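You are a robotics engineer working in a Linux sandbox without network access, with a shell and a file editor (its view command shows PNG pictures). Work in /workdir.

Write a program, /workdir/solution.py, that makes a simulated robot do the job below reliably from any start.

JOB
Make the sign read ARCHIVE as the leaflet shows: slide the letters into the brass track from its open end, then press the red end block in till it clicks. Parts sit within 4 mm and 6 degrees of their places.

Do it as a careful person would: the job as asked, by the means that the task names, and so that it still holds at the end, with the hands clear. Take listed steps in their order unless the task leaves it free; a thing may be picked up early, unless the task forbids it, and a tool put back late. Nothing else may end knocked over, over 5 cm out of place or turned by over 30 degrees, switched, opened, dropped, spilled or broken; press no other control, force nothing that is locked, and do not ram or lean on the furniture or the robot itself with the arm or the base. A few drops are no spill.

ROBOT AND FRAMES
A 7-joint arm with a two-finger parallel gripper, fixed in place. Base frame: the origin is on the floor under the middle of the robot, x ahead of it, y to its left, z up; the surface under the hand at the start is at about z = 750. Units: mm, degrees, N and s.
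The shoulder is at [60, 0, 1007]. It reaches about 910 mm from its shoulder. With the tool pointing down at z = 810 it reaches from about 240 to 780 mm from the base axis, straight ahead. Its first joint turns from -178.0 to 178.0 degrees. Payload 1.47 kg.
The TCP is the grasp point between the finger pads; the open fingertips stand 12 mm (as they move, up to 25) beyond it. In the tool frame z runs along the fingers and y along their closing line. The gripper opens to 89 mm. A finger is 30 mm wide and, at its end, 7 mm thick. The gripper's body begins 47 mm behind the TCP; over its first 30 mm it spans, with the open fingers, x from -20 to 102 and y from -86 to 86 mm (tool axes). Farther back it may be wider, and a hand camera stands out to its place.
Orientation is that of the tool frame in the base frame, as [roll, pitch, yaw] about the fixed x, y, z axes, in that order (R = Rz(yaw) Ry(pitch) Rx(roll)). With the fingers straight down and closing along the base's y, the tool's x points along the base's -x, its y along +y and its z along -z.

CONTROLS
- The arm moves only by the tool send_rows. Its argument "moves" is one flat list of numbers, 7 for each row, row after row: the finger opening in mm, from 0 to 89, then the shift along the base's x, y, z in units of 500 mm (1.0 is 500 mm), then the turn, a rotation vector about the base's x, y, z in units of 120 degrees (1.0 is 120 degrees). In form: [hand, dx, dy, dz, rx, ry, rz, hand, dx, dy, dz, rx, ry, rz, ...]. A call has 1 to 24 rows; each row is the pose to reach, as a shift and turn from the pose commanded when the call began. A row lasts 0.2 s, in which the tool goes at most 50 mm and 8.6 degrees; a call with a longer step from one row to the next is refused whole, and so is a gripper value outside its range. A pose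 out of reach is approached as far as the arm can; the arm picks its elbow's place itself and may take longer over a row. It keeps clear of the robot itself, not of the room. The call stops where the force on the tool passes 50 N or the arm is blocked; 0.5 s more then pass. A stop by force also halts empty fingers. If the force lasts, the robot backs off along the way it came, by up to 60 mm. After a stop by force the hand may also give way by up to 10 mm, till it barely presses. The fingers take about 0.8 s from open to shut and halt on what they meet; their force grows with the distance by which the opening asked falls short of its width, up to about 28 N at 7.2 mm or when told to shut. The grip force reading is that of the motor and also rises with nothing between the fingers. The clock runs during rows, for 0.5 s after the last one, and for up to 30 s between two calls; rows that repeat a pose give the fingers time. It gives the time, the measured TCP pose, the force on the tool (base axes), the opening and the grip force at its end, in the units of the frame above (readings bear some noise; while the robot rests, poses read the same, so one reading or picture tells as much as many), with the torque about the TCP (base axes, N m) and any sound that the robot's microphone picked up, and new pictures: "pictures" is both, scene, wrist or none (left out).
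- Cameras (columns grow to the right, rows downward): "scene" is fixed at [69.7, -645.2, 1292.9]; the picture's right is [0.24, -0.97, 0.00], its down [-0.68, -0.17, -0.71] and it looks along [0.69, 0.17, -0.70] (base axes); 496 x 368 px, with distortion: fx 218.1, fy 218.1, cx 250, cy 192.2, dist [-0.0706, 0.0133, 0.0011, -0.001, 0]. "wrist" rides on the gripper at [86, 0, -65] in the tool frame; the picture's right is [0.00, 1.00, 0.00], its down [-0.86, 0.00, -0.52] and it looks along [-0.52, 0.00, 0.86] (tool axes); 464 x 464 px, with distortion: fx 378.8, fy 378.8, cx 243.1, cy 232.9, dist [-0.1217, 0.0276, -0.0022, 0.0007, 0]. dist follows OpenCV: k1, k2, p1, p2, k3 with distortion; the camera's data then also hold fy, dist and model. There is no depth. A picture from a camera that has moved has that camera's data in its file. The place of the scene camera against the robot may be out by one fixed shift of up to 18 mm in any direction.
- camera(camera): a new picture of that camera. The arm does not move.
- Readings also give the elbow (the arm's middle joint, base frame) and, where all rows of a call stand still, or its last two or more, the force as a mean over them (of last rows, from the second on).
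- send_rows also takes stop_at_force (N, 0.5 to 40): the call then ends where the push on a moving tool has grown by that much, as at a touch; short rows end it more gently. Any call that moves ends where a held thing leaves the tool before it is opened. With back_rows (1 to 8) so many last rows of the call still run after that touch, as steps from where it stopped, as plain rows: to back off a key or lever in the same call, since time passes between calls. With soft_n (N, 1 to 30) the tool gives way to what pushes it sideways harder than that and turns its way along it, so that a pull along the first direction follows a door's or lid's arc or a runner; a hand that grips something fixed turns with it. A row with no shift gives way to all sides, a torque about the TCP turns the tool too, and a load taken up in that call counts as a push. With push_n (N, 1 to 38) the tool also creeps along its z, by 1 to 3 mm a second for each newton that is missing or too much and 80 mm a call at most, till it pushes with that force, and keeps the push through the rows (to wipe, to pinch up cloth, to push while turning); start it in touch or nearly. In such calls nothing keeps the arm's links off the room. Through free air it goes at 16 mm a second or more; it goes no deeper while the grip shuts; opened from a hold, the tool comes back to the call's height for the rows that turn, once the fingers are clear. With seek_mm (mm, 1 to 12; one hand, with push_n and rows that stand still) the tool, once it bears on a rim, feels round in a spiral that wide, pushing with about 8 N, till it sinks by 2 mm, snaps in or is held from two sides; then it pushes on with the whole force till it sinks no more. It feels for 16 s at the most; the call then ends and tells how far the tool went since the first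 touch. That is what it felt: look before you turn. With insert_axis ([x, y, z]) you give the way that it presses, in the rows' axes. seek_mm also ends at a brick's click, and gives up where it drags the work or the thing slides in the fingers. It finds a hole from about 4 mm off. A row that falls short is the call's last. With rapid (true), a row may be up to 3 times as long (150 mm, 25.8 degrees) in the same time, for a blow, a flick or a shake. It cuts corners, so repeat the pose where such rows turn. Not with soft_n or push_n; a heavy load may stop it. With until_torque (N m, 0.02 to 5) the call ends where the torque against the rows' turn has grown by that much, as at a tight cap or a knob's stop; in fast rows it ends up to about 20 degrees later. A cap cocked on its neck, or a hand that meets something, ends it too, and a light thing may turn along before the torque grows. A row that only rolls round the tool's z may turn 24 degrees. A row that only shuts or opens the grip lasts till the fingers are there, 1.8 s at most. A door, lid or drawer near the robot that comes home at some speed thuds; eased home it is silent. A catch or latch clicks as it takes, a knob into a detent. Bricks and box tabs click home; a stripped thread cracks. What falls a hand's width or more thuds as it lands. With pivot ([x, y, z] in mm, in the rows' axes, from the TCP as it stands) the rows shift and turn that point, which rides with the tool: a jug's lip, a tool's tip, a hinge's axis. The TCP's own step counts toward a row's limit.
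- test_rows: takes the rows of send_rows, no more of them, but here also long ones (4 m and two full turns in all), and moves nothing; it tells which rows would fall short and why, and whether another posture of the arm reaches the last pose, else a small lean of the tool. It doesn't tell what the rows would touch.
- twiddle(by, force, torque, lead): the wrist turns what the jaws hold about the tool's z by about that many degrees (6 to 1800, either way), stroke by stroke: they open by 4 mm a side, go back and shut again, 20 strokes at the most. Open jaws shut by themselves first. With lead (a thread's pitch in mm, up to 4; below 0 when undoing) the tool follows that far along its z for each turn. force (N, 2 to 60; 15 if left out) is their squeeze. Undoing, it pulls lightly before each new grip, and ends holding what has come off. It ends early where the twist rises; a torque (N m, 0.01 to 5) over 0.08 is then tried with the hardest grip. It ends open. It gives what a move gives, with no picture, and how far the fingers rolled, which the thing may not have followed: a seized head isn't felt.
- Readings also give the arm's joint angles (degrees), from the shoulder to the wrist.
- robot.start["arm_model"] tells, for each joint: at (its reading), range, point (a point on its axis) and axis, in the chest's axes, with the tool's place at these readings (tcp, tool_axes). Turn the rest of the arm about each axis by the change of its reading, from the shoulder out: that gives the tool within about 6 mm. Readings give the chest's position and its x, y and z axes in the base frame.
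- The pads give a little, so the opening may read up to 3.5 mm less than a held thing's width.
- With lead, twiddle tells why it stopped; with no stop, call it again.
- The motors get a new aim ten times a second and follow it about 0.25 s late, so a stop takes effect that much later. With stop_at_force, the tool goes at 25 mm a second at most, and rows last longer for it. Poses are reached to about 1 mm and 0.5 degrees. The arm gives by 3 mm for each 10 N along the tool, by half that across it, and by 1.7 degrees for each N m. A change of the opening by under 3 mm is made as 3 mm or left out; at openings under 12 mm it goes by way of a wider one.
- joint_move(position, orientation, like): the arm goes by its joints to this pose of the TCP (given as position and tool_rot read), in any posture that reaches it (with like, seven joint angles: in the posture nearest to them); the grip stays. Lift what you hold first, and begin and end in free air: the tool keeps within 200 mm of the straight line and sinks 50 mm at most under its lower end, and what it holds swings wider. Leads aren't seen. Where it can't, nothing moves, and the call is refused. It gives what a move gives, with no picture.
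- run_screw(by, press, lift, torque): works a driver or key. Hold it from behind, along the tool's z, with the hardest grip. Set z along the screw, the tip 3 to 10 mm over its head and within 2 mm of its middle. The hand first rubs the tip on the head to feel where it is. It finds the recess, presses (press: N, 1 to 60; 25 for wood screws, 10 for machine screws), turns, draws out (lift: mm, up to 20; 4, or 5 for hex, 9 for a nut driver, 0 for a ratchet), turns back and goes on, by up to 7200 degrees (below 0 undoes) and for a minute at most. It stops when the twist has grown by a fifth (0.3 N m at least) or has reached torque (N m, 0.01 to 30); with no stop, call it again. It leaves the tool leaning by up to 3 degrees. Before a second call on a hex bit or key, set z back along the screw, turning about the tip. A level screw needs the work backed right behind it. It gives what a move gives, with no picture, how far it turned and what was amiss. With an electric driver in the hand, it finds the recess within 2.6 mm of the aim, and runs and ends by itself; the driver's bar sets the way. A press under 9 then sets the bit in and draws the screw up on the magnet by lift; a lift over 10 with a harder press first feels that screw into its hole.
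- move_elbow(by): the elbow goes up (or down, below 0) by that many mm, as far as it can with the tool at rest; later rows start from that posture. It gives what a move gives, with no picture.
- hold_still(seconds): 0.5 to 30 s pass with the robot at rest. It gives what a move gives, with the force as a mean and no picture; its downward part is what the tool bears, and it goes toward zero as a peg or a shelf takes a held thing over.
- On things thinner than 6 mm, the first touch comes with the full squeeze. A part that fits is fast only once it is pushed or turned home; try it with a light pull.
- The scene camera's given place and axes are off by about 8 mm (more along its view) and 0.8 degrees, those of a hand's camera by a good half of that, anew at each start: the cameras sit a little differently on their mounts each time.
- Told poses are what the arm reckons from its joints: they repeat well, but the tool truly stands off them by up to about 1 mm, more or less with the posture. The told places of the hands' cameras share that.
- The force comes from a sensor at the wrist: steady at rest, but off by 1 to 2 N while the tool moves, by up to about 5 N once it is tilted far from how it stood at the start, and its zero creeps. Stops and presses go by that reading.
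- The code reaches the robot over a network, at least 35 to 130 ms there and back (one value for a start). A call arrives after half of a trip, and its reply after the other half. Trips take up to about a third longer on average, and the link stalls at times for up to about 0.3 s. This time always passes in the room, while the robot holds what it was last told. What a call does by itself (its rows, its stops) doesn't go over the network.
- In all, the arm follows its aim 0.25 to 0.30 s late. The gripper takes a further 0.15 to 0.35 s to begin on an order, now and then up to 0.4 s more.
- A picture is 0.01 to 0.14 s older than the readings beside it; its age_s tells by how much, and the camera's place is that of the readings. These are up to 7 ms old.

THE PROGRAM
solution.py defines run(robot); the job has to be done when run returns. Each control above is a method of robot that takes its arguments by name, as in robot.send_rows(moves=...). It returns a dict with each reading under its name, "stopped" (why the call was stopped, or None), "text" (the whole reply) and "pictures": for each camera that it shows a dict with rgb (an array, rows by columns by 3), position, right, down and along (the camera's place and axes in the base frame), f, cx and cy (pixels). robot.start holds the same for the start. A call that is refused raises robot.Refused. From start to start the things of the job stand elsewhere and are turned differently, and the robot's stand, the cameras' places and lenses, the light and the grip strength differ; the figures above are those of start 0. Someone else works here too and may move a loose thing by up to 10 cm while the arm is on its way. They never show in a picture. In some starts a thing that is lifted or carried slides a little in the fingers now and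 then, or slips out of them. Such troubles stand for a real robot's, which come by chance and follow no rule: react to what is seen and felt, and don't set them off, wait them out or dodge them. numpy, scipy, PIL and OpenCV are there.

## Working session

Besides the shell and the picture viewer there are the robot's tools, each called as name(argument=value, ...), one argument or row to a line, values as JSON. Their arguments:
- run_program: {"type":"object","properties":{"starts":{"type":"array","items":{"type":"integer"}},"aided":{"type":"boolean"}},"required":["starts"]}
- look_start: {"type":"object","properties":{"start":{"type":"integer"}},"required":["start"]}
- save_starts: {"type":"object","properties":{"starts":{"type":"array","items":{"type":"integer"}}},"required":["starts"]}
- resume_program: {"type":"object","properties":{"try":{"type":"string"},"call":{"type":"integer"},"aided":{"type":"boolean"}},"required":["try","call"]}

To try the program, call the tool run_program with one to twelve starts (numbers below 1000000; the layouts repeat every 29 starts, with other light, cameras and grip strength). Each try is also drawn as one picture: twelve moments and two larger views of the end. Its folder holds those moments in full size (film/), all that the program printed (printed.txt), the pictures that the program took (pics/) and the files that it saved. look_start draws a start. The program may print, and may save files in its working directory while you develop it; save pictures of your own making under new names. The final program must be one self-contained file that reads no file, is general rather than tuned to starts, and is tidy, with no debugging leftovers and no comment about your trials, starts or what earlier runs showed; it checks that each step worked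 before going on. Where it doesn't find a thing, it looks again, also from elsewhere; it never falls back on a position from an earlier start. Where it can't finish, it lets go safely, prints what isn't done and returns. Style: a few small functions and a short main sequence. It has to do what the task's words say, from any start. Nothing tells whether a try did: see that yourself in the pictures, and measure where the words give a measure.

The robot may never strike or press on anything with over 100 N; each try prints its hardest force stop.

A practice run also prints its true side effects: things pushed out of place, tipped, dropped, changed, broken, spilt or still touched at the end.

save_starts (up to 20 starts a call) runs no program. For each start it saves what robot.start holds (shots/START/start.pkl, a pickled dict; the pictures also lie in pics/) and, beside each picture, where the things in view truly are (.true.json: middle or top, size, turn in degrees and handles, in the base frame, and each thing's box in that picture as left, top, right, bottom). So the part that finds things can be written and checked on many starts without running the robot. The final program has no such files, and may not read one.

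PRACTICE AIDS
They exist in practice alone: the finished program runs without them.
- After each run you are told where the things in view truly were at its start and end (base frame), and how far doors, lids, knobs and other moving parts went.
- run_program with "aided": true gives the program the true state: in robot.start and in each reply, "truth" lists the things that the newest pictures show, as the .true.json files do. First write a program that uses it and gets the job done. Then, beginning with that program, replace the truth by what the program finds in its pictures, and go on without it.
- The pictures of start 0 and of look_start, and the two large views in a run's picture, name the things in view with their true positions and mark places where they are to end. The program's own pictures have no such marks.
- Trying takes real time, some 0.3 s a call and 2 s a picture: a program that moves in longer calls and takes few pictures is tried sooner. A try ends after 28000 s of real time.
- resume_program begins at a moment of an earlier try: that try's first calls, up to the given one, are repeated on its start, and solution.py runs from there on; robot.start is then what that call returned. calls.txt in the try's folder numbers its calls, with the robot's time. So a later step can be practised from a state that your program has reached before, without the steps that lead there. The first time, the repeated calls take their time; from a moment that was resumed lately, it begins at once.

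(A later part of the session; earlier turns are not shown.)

run_program(
  starts=[62,65,66,67,68,69,70,73,76,80],
  aided=true,
)

```text
start 62: the program ran to its end; ended at 940 s after 517 calls; force stops 0; side effects: none; picture: runs/020_start62/film.png
truly, at the start (base frame, mm): letter a tile middle [360.0, -600.0, 782.0], turned -49.0 degrees; letter r tile middle [105.0, -620.0, 782.0], turned -17.0 degrees; letter c tile middle [179.0, -462.0, 770.0], turned -176.0 degrees; letter h tile middle [62.0, -751.0, 770.0], turned -49.0 degrees; letter i tile middle [296.0, -602.0, 782.0], turned -37.0 degrees; letter v tile middle [262.0, -373.0, 765.0], turned -38.0 degrees; letter e tile middle [492.0, -433.0, 782.0], turned 149.0 degrees; sign base middle [257.0, -511.0, 785.0], turned -135.0 degrees; sign parts board middle [294.0, -548.0, 764.0], turned -135.0 degrees; letter n tile middle [403.0, -502.0, 782.0], turned -135.0 degrees; letter f tile middle [230.0, -675.0, 782.0], turned -135.0 degrees; stationery drawer middle [186.0, -328.0, 637.0], slid to 0.0 (shut 0.0, open 270.0)
truly, at the end (base frame, mm): letter a tile middle [322.0, -447.0, 805.0], turned -135.0 degrees; letter r tile middle [302.0, -466.0, 805.0], turned -135.0 degrees; letter c tile middle [284.0, -485.0, 805.0], turned -135.0 degrees; letter h tile middle [264.0, -504.0, 805.0], turned -135.0 degrees; letter i tile middle [249.0, -520.0, 805.0], turned -135.0 degrees; letter v tile middle [233.0, -536.0, 805.0], turned -135.0 degrees; letter e tile middle [214.0, -555.0, 805.0], turned -135.0 degrees; end block middle [193.0, -576.0, 797.0], turned 45.0 degrees; sign base middle [257.0, -512.0, 785.0], turned -135.0 degrees; sign parts board middle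 [294.0, -548.0, 764.0], turned -135.0 degrees; letter n tile middle [403.0, -502.0, 782.0], turned -135.0 degrees; letter f tile middle [230.0, -675.0, 782.0], turned -135.0 degrees; stationery drawer middle [186.0, -328.0, 637.0], slid to 0.0 (shut 0.0, open 270.0); sign leaflet middle [460.0, -718.0, 883.0], turned -135.0 degrees
truly, parts that move: stationery drawer slides from 0 (shut) to 270 (open) mm: 0 at the start, 0 to 0 on the way, 0 at the end; white-clipped folder cover turns from 0 (shut) to 182 (open) degrees: -0 at the start, -0 to -0 on the way, -0 at the end; manila folder cover turns from 0 (shut) to 182 (open) degrees: -0 at the start, -0 to -0 on the way, -0 at the end; navy folder cover turns from 0 (shut) to 182 (open) degrees: -0 at the start, -0 to -0 on the way, -0 at the end
The sign reads ARCHIVE and the end block is home.

start 65: the program ran to its end; ended at 1860 s after 1090 calls; force stops 0; side effects: none; picture: runs/020_start65/film.png
truly, at the start (base frame, mm): letter a tile middle [349.0, -526.0, 782.0], turned 101.0 degrees; letter r tile middle [76.0, -568.0, 763.0], turned 138.0 degrees; letter c tile middle [397.0, -322.0, 782.0], turned -172.0 degrees; letter h tile middle [134.0, -619.0, 782.0], turned 179.0 degrees; letter i tile middle [312.0, -609.0, 782.0], turned -69.0 degrees; letter v tile middle [206.0, -424.0, 765.0], turned -35.0 degrees; letter e tile middle [495.0, -372.0, 782.0], turned 35.0 degrees; end block middle [229.0, -814.0, 758.0], turned 155.0 degrees; sign base middle [257.0, -511.0, 785.0], turned -135.0 degrees
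truly, at the end (base frame, mm): letter a tile middle [322.0, -446.0, 805.0], turned -135.0 degrees; letter r tile middle [302.0, -466.0, 805.0], turned -135.0 degrees; letter c tile middle [284.0, -485.0, 805.0], turned -135.0 degrees; letter h tile middle [264.0, -504.0, 805.0], turned -135.0 degrees; letter i tile middle [249.0, -520.0, 805.0], turned -135.0 degrees; letter v tile middle [233.0, -535.0, 805.0], turned -135.0 degrees; letter e tile middle [214.0, -555.0, 805.0], turned -135.0 degrees; end block middle [229.0, -814.0, 758.0], turned 155.0 degrees; sign base middle [257.0, -511.0, 785.0], turned -135.0 degrees; sign parts board middle [294.0, -548.0, 764.0], turned -135.0 degrees; letter n tile middle [403.0, -502.0, 782.0], turned -135.0 degrees; letter f tile middle [230.0, -675.0, 782.0], turned -135.0 degrees; sign leaflet middle [458.0, -705.0, 883.0], turned -134.0 degrees
truly, parts that move: white-clipped folder cover turns from 0 (shut) to 182 (open) degrees: -0 at the start, -0 to -0 on the way, -0 at the end; manila folder cover turns from 0 (shut) to 182 (open) degrees: -0 at the start, -0 to -0 on the way, -0 at the end; navy folder cover turns from 0 (shut) to 182 (open) degrees: -0 at the start, -0 to -0 on the way, -0 at the end; stationery drawer slides from 0 (shut) to 270 (open) mm: 0 at the start, 0 to 0 on the way, 0 at the end
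end block: no grasp is free and within reach; looking again
end block: no grasp is free and within reach; looking again
end block: no grasp is free and within reach; looking again
end block: no grasp is free and within reach; looking again
end block: no grasp is free and within reach; looking again
end block: no grasp is free and within reach; looking again
end block: no grasp is free and within reach; looking again
end block: no grasp is free and within reach; looking again
end block: no grasp is free and within reach; looking again
end block: no grasp is free and within reach; looking again
end block: no grasp is free and within reach; looking again
end block: no grasp is free and within reach; looking again
Stopped: end block could not be put in place
Not in place: end block

start 66: the program ran to its end; ended at 955 s after 534 calls; force stops 0; side effects: none; picture: runs/020_start66/film.png
truly, at the start (base frame, mm): letter a tile middle [475.0, -461.0, 782.0], turned 143.0 degrees; letter r tile middle [231.0, -698.0, 758.0], turned 127.0 degrees; letter c tile middle [425.0, -289.0, 770.0], turned 168.0 degrees; letter h tile middle [233.0, -531.0, 782.0], turned -75.0 degrees; letter i tile middle [428.0, -548.0, 782.0], turned -135.0 degrees; letter v tile middle [530.0, -259.0, 782.0], turned 156.0 degrees; letter e tile middle [572.0, -292.0, 782.0], turned -103.0 degrees; end block middle [389.0, -643.0, 771.0], turned 74.0 degrees; sign base middle [398.0, -440.0, 785.0], turned -135.0 degrees; letter n tile middle [545.0, -431.0, 782.0], turned -135.0 degrees; sign parts board middle [435.0, -477.0, 764.0], turned -135.0 degrees; letter f tile middle [371.0, -605.0, 782.0], turned -135.0 degrees; sign leaflet middle [607.0, -623.0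, 883.0], turned -134.0 degrees; index card middle [764.0, -240.0, 751.0], turned -132.0 degrees
truly, at the end (base frame, mm): letter a tile middle [463.0, -376.0, 805.0], turned -135.0 degrees; letter r tile middle [444.0, -395.0, 805.0], turned -135.0 degrees; letter c tile middle [425.0, -414.0, 805.0], turned -135.0 degrees; letter h tile middle [406.0, -434.0, 805.0], turned -135.0 degrees; letter i tile middle [390.0, -449.0, 805.0], turned -135.0 degrees; letter v tile middle [374.0, -465.0, 805.0], turned -135.0 degrees; letter e tile middle [355.0, -484.0, 805.0], turned -135.0 degrees; end block middle [334.0, -505.0, 797.0], turned 45.0 degrees; sign base middle [398.0, -441.0, 785.0], turned -135.0 degrees; sign parts board middle [435.0, -477.0, 764.0], turned -135.0 degrees; letter n tile middle [545.0, -431.0, 782.0], turned -135.0 degrees; letter f tile middle [371.0, -605.0, 782.0], turned -135.0 degrees; sign leaflet middle [607.0, -623.0, 883.0], turned -134.0 degrees
truly, parts that move: white-clipped folder cover turns from 0 (shut) to 182 (open) degrees: -0 at the start, -0 to -0 on the way, -0 at the end; manila folder cover turns from 0 (shut) to 182 (open) degrees: -0 at the start, -0 to -0 on the way, -0 at the end; navy folder cover turns from 0 (shut) to 182 (open) degrees: -0 at the start, -0 to -0 on the way, -0 at the end
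The sign reads ARCHIVE and the end block is home.

start 67: the program ran to its end; ended at 1032 s after 545 calls; force stops 0; side effects: none; picture: runs/020_start67/film.png
truly, at the start (base frame, mm): letter a tile middle [499.0, -516.0, 782.0], turned 6.0 degrees; letter r tile middle [291.0, -600.0, 782.0], turned -65.0 degrees; letter c tile middle [359.0, -397.0, 758.0], turned 34.0 degrees; letter h tile middle [255.0, -631.0, 782.0], turned 6.0 degrees; letter i tile middle [447.0, -541.0, 783.0], turned -28.0 degrees; letter v tile middle [505.0, -267.0, 770.0], turned -4.0 degrees; letter e tile middle [692.0, -266.0, 770.0], turned 129.0 degrees; end block middle [340.0, -673.0, 770.0], turned 34.0 degrees; sign base middle [434.0, -476.0, 785.0], turned -135.0 degrees; letter f tile middle [407.0, -640.0, 782.0], turned -135.0 degrees; sign parts board middle [470.0, -513.0, 764.0], turned -135.0 degrees
truly, at the end (base frame, mm): letter a tile middle [499.0, -411.0, 805.0], turned -135.0 degrees; letter r tile middle [479.0, -431.0, 805.0], turned -135.0 degrees; letter c tile middle [460.0, -450.0, 805.0], turned -135.0 degrees; letter h tile middle [441.0, -469.0, 805.0], turned -135.0 degrees; letter i tile middle [426.0, -484.0, 805.0], turned -135.0 degrees; letter v tile middle [410.0, -500.0, 805.0], turned -135.0 degrees; letter e tile middle [391.0, -519.0, 805.0], turned -135.0 degrees; end block middle [370.0, -541.0, 797.0], turned -135.0 degrees; sign base middle [434.0, -476.0, 785.0], turned -135.0 degrees; sign parts board middle [470.0, -513.0, 764.0], turned -135.0 degrees; letter n tile middle [580.0, -467.0, 782.0], turned -135.0 degrees; letter f tile middle [407.0, -640.0, 782.0], turned -135.0 degrees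; stationery drawer middle [363.0, -292.0, 637.0], slid to 0.0 (shut 0.0, open 270.0); sign leaflet middle [627.0, -687.0, 883.0], turned -136.0 degrees
truly, parts that move: stationery drawer slides from 0 (shut) to 270 (open) mm: 0 at the start, 0 to 0 on the way, 0 at the end; white-clipped folder cover turns from 0 (shut) to 182 (open) degrees: -0 at the start, -0 to -0 on the way, -0 at the end; manila folder cover turns from 0 (shut) to 182 (open) degrees: -0 at the start, -0 to -0 on the way, -0 at the end; navy folder cover turns from 0 (shut) to 182 (open) degrees: -0 at the start, -0 to -0 on the way, -0 at the end
The sign reads ARCHIVE and the end block is home.

start 68: the program ran to its end; ended at 1277 s after 746 calls; force stops 0; side effects: none; picture: runs/020_start68/film.png
truly, at the start (base frame, mm): letter a tile middle [472.0, -411.0, 782.0], turned 139.0 degrees; letter r tile middle [183.0, -590.0, 770.0], turned 55.0 degrees; letter c tile middle [424.0, -196.0, 758.0], turned -133.0 degrees; letter h tile middle [202.0, -499.0, 782.0], turned -128.0 degrees; letter i tile middle [428.0, -477.0, 782.0], turned -135.0 degrees; letter v tile middle [318.0, -312.0, 770.0], turned -50.0 degrees; letter e tile middle [593.0, -336.0, 782.0], turned 145.0 degrees; end block middle [288.0, -557.0, 770.0], turned -133.0 degrees; letter n tile middle [545.0, -361.0, 782.0], turned -135.0 degrees; sign base middle [398.0, -370.0, 785.0], turned -135.0 degrees; sign parts board middle [435.0, -407.0, 764.0], turned -135.0 degrees; index card middle [764.0, -170.0, 751.0], turned -132.0 degrees
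truly, at the end (base frame, mm): letter a tile middle [463.0, -305.0, 805.0], turned -135.0 degrees; letter r tile middle [443.0, -324.0, 805.0], turned -135.0 degrees; letter c tile middle [425.0, -343.0, 805.0], turned -135.0 degrees; letter h tile middle [406.0, -363.0, 805.0], turned -135.0 degrees; letter i tile middle [390.0, -378.0, 805.0], turned -135.0 degrees; letter v tile middle [374.0, -394.0, 805.0], turned -135.0 degrees; letter e tile middle [355.0, -413.0, 805.0], turned -135.0 degrees; end block middle [334.0, -435.0, 797.0], turned -135.0 degrees; sign base middle [399.0, -370.0, 785.0], turned -135.0 degrees; sign parts board middle [435.0, -407.0, 764.0], turned -135.0 degrees; letter n tile middle [545.0, -361.0, 782.0], turned -135.0 degrees; letter f tile middle [371.0, -534.0, 782.0], turned -135.0 degrees; sign leaflet middle [590.0, -587.0, 883.0], turned -136.0 degrees
truly, parts that move: stationery drawer slides from 0 (shut) to 270 (open) mm: 0 at the start, 0 to 0 on the way, 0 at the end; white-clipped folder cover turns from 0 (shut) to 182 (open) degrees: -0 at the start, -0 to -0 on the way, -0 at the end; manila folder cover turns from 0 (shut) to 182 (open) degrees: -0 at the start, -0 to -0 on the way, -0 at the end; navy folder cover turns from 0 (shut) to 182 (open) degrees: -0 at the start, -0 to -0 on the way, -0 at the end
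C: the part is not in the fingers; looking again
C: stopped in row 3: the held thing left the tool; looking again
end block: the held thing left the tool; looking again
end block: the held thing left the tool; looking again
The sign reads ARCHIVE and the end block is home.

start 69: the program ran to its end; ended at 786 s after 440 calls; force stops 0; side effects: none; picture: runs/020_start69/film.png
truly, at the start (base frame, mm): letter a tile middle [496.0, -532.0, 782.0], turned -171.0 degrees; letter r tile middle [262.0, -642.0, 782.0], turned 169.0 degrees; letter c tile middle [326.0, -445.0, 770.0], turned -69.0 degrees; letter h tile middle [174.0, -744.0, 770.0], turned 118.0 degrees; letter i tile middle [427.0, -606.0, 782.0], turned -29.0 degrees; letter v tile middle [484.0, -290.0, 765.0], turned 128.0 degrees; letter e tile middle [615.0, -364.0, 782.0], turned -124.0 degrees; end block middle [336.0, -752.0, 770.0], turned -102.0 degrees
truly, at the end (base frame, mm): letter a tile middle [463.0, -447.0, 805.0], turned -135.0 degrees; letter r tile middle [444.0, -466.0, 805.0], turned -135.0 degrees; letter c tile middle [425.0, -485.0, 805.0], turned -135.0 degrees; letter h tile middle [405.0, -504.0, 805.0], turned -135.0 degrees; letter i tile middle [391.0, -520.0, 805.0], turned -135.0 degrees; letter v tile middle [375.0, -536.0, 805.0], turned -135.0 degrees; letter e tile middle [356.0, -555.0, 805.0], turned -135.0 degrees; end block middle [335.0, -576.0, 797.0], turned 45.0 degrees; sign base middle [399.0, -512.0, 785.0], turned -135.0 degrees; sign parts board middle [435.0, -548.0, 764.0], turned -135.0 degrees; letter n tile middle [545.0, -502.0, 782.0], turned -135.0 degrees; letter f tile middle [371.0, -675.0,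 782.0], turned -135.0 degrees; sign leaflet middle [618.0, -700.0, 883.0], turned -134.0 degrees
truly, parts that move: stationery drawer slides from 0 (shut) to 270 (open) mm: 0 at the start, 0 to 0 on the way, 0 at the end; white-clipped folder cover turns from 0 (shut) to 182 (open) degrees: -0 at the start, -0 to -0 on the way, -0 at the end; manila folder cover turns from 0 (shut) to 182 (open) degrees: -0 at the start, -0 to -0 on the way, -0 at the end; navy folder cover turns from 0 (shut) to 182 (open) degrees: -0 at the start, -0 to -0 on the way, -0 at the end
The sign reads ARCHIVE and the end block is home.

start 70: the program ran to its end; ended at 1397 s after 791 calls; force stops 0; side effects: none; picture: runs/020_start70/film.png
truly, at the start (base frame, mm): letter a tile middle [429.0, -493.0, 782.0], turned -168.0 degrees; letter r tile middle [231.0, -596.0, 782.0], turned -49.0 degrees; letter c tile middle [417.0, -250.0, 770.0], turned 71.0 degrees; letter h tile middle [111.0, -664.0, 770.0], turned -86.0 degrees; letter i tile middle [357.0, -532.0, 782.0], turned 32.0 degrees; letter v tile middle [266.0, -356.0, 758.0], turned -162.0 degrees; letter e tile middle [556.0, -266.0, 770.0], turned -43.0 degrees; end block middle [221.0, -698.0, 770.0], turned 125.0 degrees; sign base middle [327.0, -440.0, 785.0], turned -135.0 degrees; letter f tile middle [301.0, -605.0, 782.0], turned -135.0 degrees; sign parts board middle [364.0, -477.0, 764.0], turned -135.0 degrees; letter n tile middle [474.0, -431.0, 782.0], turned -135.0 degrees; sign leaflet middle [556.0, -613.0, 883.0], turned -135.0 degrees
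truly, at the end (base frame, mm): letter a tile middle [392.0, -376.0, 805.0], turned -135.0 degrees; letter r tile middle [373.0, -396.0, 805.0], turned -135.0 degrees; letter c tile middle [354.0, -414.0, 805.0], turned -135.0 degrees; letter h tile middle [335.0, -434.0, 805.0], turned -135.0 degrees; letter i tile middle [319.0, -449.0, 805.0], turned -135.0 degrees; letter v tile middle [304.0, -465.0, 805.0], turned -135.0 degrees; letter e tile middle [285.0, -484.0, 805.0], turned -135.0 degrees; end block middle [264.0, -506.0, 797.0], turned -135.0 degrees; sign base middle [328.0, -441.0, 785.0], turned -135.0 degrees; sign parts board middle [364.0, -477.0, 764.0], turned -135.0 degrees; letter n tile middle [474.0, -431.0, 782.0], turned -135.0 degrees; letter f tile middle [301.0, -605.0, 782.0], turned -135.0 degrees; sign leaflet middle [556.0, -613.0, 883.0], turned -135.0 degrees
truly, parts that move: white-clipped folder cover turns from 0 (shut) to 182 (open) degrees: -0 at the start, -0 to -0 on the way, -0 at the end; manila folder cover turns from 0 (shut) to 182 (open) degrees: -0 at the start, -0 to -0 on the way, -0 at the end; navy folder cover turns from 0 (shut) to 182 (open) degrees: -0 at the start, -0 to -0 on the way, -0 at the end
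R: the held thing left the tool; looking again
V: the fingers missed the part; looking again
V: the held thing left the tool; looking again
V: the held thing left the tool; looking again
The sign reads ARCHIVE and the end block is home.

start 73: the program ran to its end; ended at 1390 s after 796 calls; force stops 0; side effects: none; picture: runs/020_start73/film.png
truly, at the start (base frame, mm): letter a tile middle [527.0, -409.0, 782.0], turned 34.0 degrees; letter r tile middle [313.0, -525.0, 782.0], turned 24.0 degrees; letter c tile middle [525.0, -131.0, 770.0], turned 117.0 degrees; letter h tile middle [156.0, -560.0, 770.0], turned -95.0 degrees; letter i tile middle [428.0, -477.0, 782.0], turned -135.0 degrees; letter v tile middle [482.0, -151.0, 765.0], turned 135.0 degrees; letter e tile middle [518.0, -284.0, 782.0], turned -162.0 degrees; end block middle [323.0, -628.0, 770.0], turned -56.0 degrees; letter f tile middle [371.0, -534.0, 782.0], turned -135.0 degrees; sign base middle [398.0, -370.0, 785.0], turned -135.0 degrees; sign parts board middle [435.0, -407.0, 764.0], turned -135.0 degrees
truly, at the end (base frame, mm): letter a tile middle [463.0, -305.0, 805.0], turned -135.0 degrees; letter r tile middle [443.0, -324.0, 805.0], turned -135.0 degrees; letter c tile middle [425.0, -343.0, 805.0], turned -135.0 degrees; letter h tile middle [405.0, -363.0, 805.0], turned -135.0 degrees; letter i tile middle [390.0, -378.0, 805.0], turned -135.0 degrees; letter v tile middle [375.0, -394.0, 805.0], turned -135.0 degrees; letter e tile middle [355.0, -413.0, 805.0], turned -135.0 degrees; end block middle [334.0, -434.0, 797.0], turned -135.0 degrees; sign base middle [398.0, -370.0, 785.0], turned -135.0 degrees; sign parts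 board middle [435.0, -407.0, 764.0], turned -135.0 degrees; letter n tile middle [545.0, -361.0, 782.0], turned -135.0 degrees; letter f tile middle [371.0, -534.0, 782.0], turned -135.0 degrees; stationery drawer middle [328.0, -186.0, 637.0], slid to 0.0 (shut 0.0, open 270.0); sign leaflet middle [591.0, -568.0, 883.0], turned -135.0 degrees
truly, parts that move: stationery drawer slides from 0 (shut) to 270 (open) mm: 0 at the start, 0 to 0 on the way, 0 at the end; white-clipped folder cover turns from 0 (shut) to 182 (open) degrees: -0 at the start, -0 to -0 on the way, -0 at the end; manila folder cover turns from 0 (shut) to 182 (open) degrees: -0 at the start, -0 to -0 on the way, -0 at the end; navy folder cover turns from 0 (shut) to 182 (open) degrees: -0 at the start, -0 to -0 on the way, -0 at the end
V: the held thing left the tool; looking again
V: the part is not in the fingers; looking again
end block: the part is not in the fingers; looking again
The sign reads ARCHIVE and the end block is home.

start 76: the program ran to its end; ended at 839 s after 464 calls; force stops 0; side effects: none; picture: runs/020_start76/film.png
truly, at the start (base frame, mm): letter a tile middle [388.0, -559.0, 782.0], turned -61.0 degrees; letter r tile middle [61.0, -741.0, 770.0], turned -71.0 degrees; letter c tile middle [254.0, -398.0, 770.0], turned 144.0 degrees; letter h tile middle [45.0, -687.0, 782.0], turned 162.0 degrees; letter i tile middle [319.0, -606.0, 782.0], turned -18.0 degrees; letter v tile middle [167.0, -481.0, 770.0], turned -99.0 degrees; letter e tile middle [482.0, -367.0, 782.0], turned 6.0 degrees; end block middle [129.0, -803.0, 758.0], turned -72.0 degrees; letter n tile middle [403.0, -502.0, 782.0], turned -135.0 degrees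; sign base middle [257.0, -511.0, 785.0], turned -135.0 degrees; sign parts board middle [294.0, -548.0, 764.0], turned -135.0 degrees; stationery drawer middle [186.0, -328.0, 637.0], slid to 0.0 (shut 0.0, open 270.0); index card middle [622.0, -311.0, 751.0], turned -132.0 degrees
truly, at the end (base frame, mm): letter a tile middle [322.0, -447.0, 805.0], turned -135.0 degrees; letter r tile middle [302.0, -466.0, 805.0], turned -135.0 degrees; letter c tile middle [283.0, -485.0, 805.0], turned -135.0 degrees; letter h tile middle [264.0, -505.0, 805.0], turned -135.0 degrees; letter i tile middle [249.0, -520.0, 805.0], turned -135.0 degrees; letter v tile middle [233.0, -536.0, 805.0], turned -135.0 degrees; letter e tile middle [214.0, -555.0, 805.0], turned -135.0 degrees; end block middle [193.0, -576.0, 797.0], turned 45.0 degrees; sign base middle [257.0, -511.0, 785.0], turned -135.0 degrees; sign parts board middle [294.0, -548.0, 764.0], turned -135.0 degrees; letter n tile middle [403.0, -502.0, 782.0], turned -135.0 degrees; letter f tile middle [230.0, -675.0, 782.0], turned -135.0 degrees; stationery drawer middle [186.0, -328.0, 637.0], slid to 0.0 (shut 0.0, open 270.0); sign leaflet middle [440.0, -725.0, 883.0], turned -137.0 degrees
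truly, parts that move: stationery drawer slides from 0 (shut) to 270 (open) mm: 0 at the start, 0 to 0 on the way, 0 at the end; white-clipped folder cover turns from 0 (shut) to 182 (open) degrees: -0 at the start, -0 to -0 on the way, -0 at the end; manila folder cover turns from 0 (shut) to 182 (open) degrees: -0 at the start, -0 to -0 on the way, -0 at the end; navy folder cover turns from 0 (shut) to 182 (open) degrees: -0 at the start, -0 to -0 on the way, -0 at the end
The sign reads ARCHIVE and the end block is home.

start 80: the program ran to its end; ended at 969 s after 542 calls; force stops 0; side effects: none; picture: runs/020_start80/film.png
truly, at the start (base frame, mm): letter a tile middle [418.0, -610.0, 782.0], turned -134.0 degrees; letter r tile middle [153.0, -711.0, 782.0], turned -59.0 degrees; letter c tile middle [341.0, -350.0, 763.0], turned 147.0 degrees; letter h tile middle [54.0, -772.0, 764.0], turned -125.0 degrees; letter i tile middle [336.0, -586.0, 782.0], turned 163.0 degrees; letter v tile middle [462.0, -377.0, 782.0], turned -135.0 degrees; letter e tile middle [303.0, -656.0, 782.0], turned -97.0 degrees; letter n tile middle [439.0, -537.0, 782.0], turned -135.0 degrees; sign base middle [292.0, -547.0, 785.0], turned -135.0 degrees; sign parts board middle [329.0, -583.0, 764.0], turned -135.0 degrees; index card middle [658.0, -346.0, 751.0], turned -132.0 degrees
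truly, at the end (base frame, mm): letter a tile middle [357.0, -482.0, 805.0], turned -135.0 degrees; letter r tile middle [338.0, -502.0, 805.0], turned -135.0 degrees; letter c tile middle [319.0, -520.0, 805.0], turned -135.0 degrees; letter h tile middle [299.0, -540.0, 805.0], turned -135.0 degrees; letter i tile middle [284.0, -555.0, 805.0], turned -135.0 degrees; letter v tile middle [268.0, -571.0, 805.0], turned -135.0 degrees; letter e tile middle [249.0, -590.0, 805.0], turned -135.0 degrees; end block middle [228.0, -611.0, 797.0], turned 45.0 degrees; sign base middle [292.0, -547.0, 785.0], turned -135.0 degrees; sign parts board middle [329.0, -583.0, 764.0], turned -135.0 degrees; letter n tile middle [439.0, -537.0, 782.0], turned -135.0 degrees; letter f tile middle [265.0, -711.0, 782.0], turned -135.0 degrees; stationery drawer middle [222.0, -363.0, 637.0], slid to 0.0 (shut 0.0, open 270.0); sign leaflet middle [475.0, -769.0, 883.0], turned -133.0 degrees
truly, parts that move: stationery drawer slides from 0 (shut) to 270 (open) mm: 0 at the start, 0 to 0 on the way, 0 at the end; white-clipped folder cover turns from 0 (shut) to 182 (open) degrees: -0 at the start, -0 to -0 on the way, -0 at the end; manila folder cover turns from 0 (shut) to 182 (open) degrees: -0 at the start, -0 to -0 on the way, -0 at the end; navy folder cover turns from 0 (shut) to 182 (open) degrees: -0 at the start, -0 to -0 on the way, -0 at the end; cleaning drawer slides from 0 (shut) to 270 (open) mm: 0 at the start, 0 to 0 on the way, 0 at the end
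The sign reads ARCHIVE and the end block is home.
```

```bash
cd /workdir; ls; wc -l src/*; ls runs | tail -15; cat dev/sum.sh
```

```text
__pycache__
build.sh
dev
pics
runs
shots
solution.py
src
start0
tab.py
  224 src/a_base.py
  113 src/b_pic.py
   65 src/c_board.py
  300 src/d_parts.py
  127 src/e_arm.py
  246 src/f_travel.py
  370 src/g_handle.py
  124 src/z_main.py
 1569 total
015_start5
016_start5
017_start19
018_start21
019_start5
020_start62
020_start65
020_start66
020_start67
020_start68
020_start69
020_start70
020_start73
020_start76
020_start80
#!/bin/bash
# sum.sh runprefix : compact digest of logs
for d in /workdir/runs/$1*; do echo "== $(basename $d) picks $(grep -c ^GRASP $d/log.txt) seats $(grep -c ^SEAT $d/log.txt) refused $(grep -c ^REFUSED $d/log.txt) slid$(grep ^SLID $d/log.txt | awk '{printf " %s%s",$4,($3=="True"?"":"!")}') | put$(grep ^PUT $d/log.txt | tr -d '[]' | awk '{printf " %s",$4}') | $(grep ^PRESSED $d/log.txt | cut -c1-45) $(grep -o 'heard: [a-z, ]*' $d/log.txt | tr '\n' ' ')"; done
```

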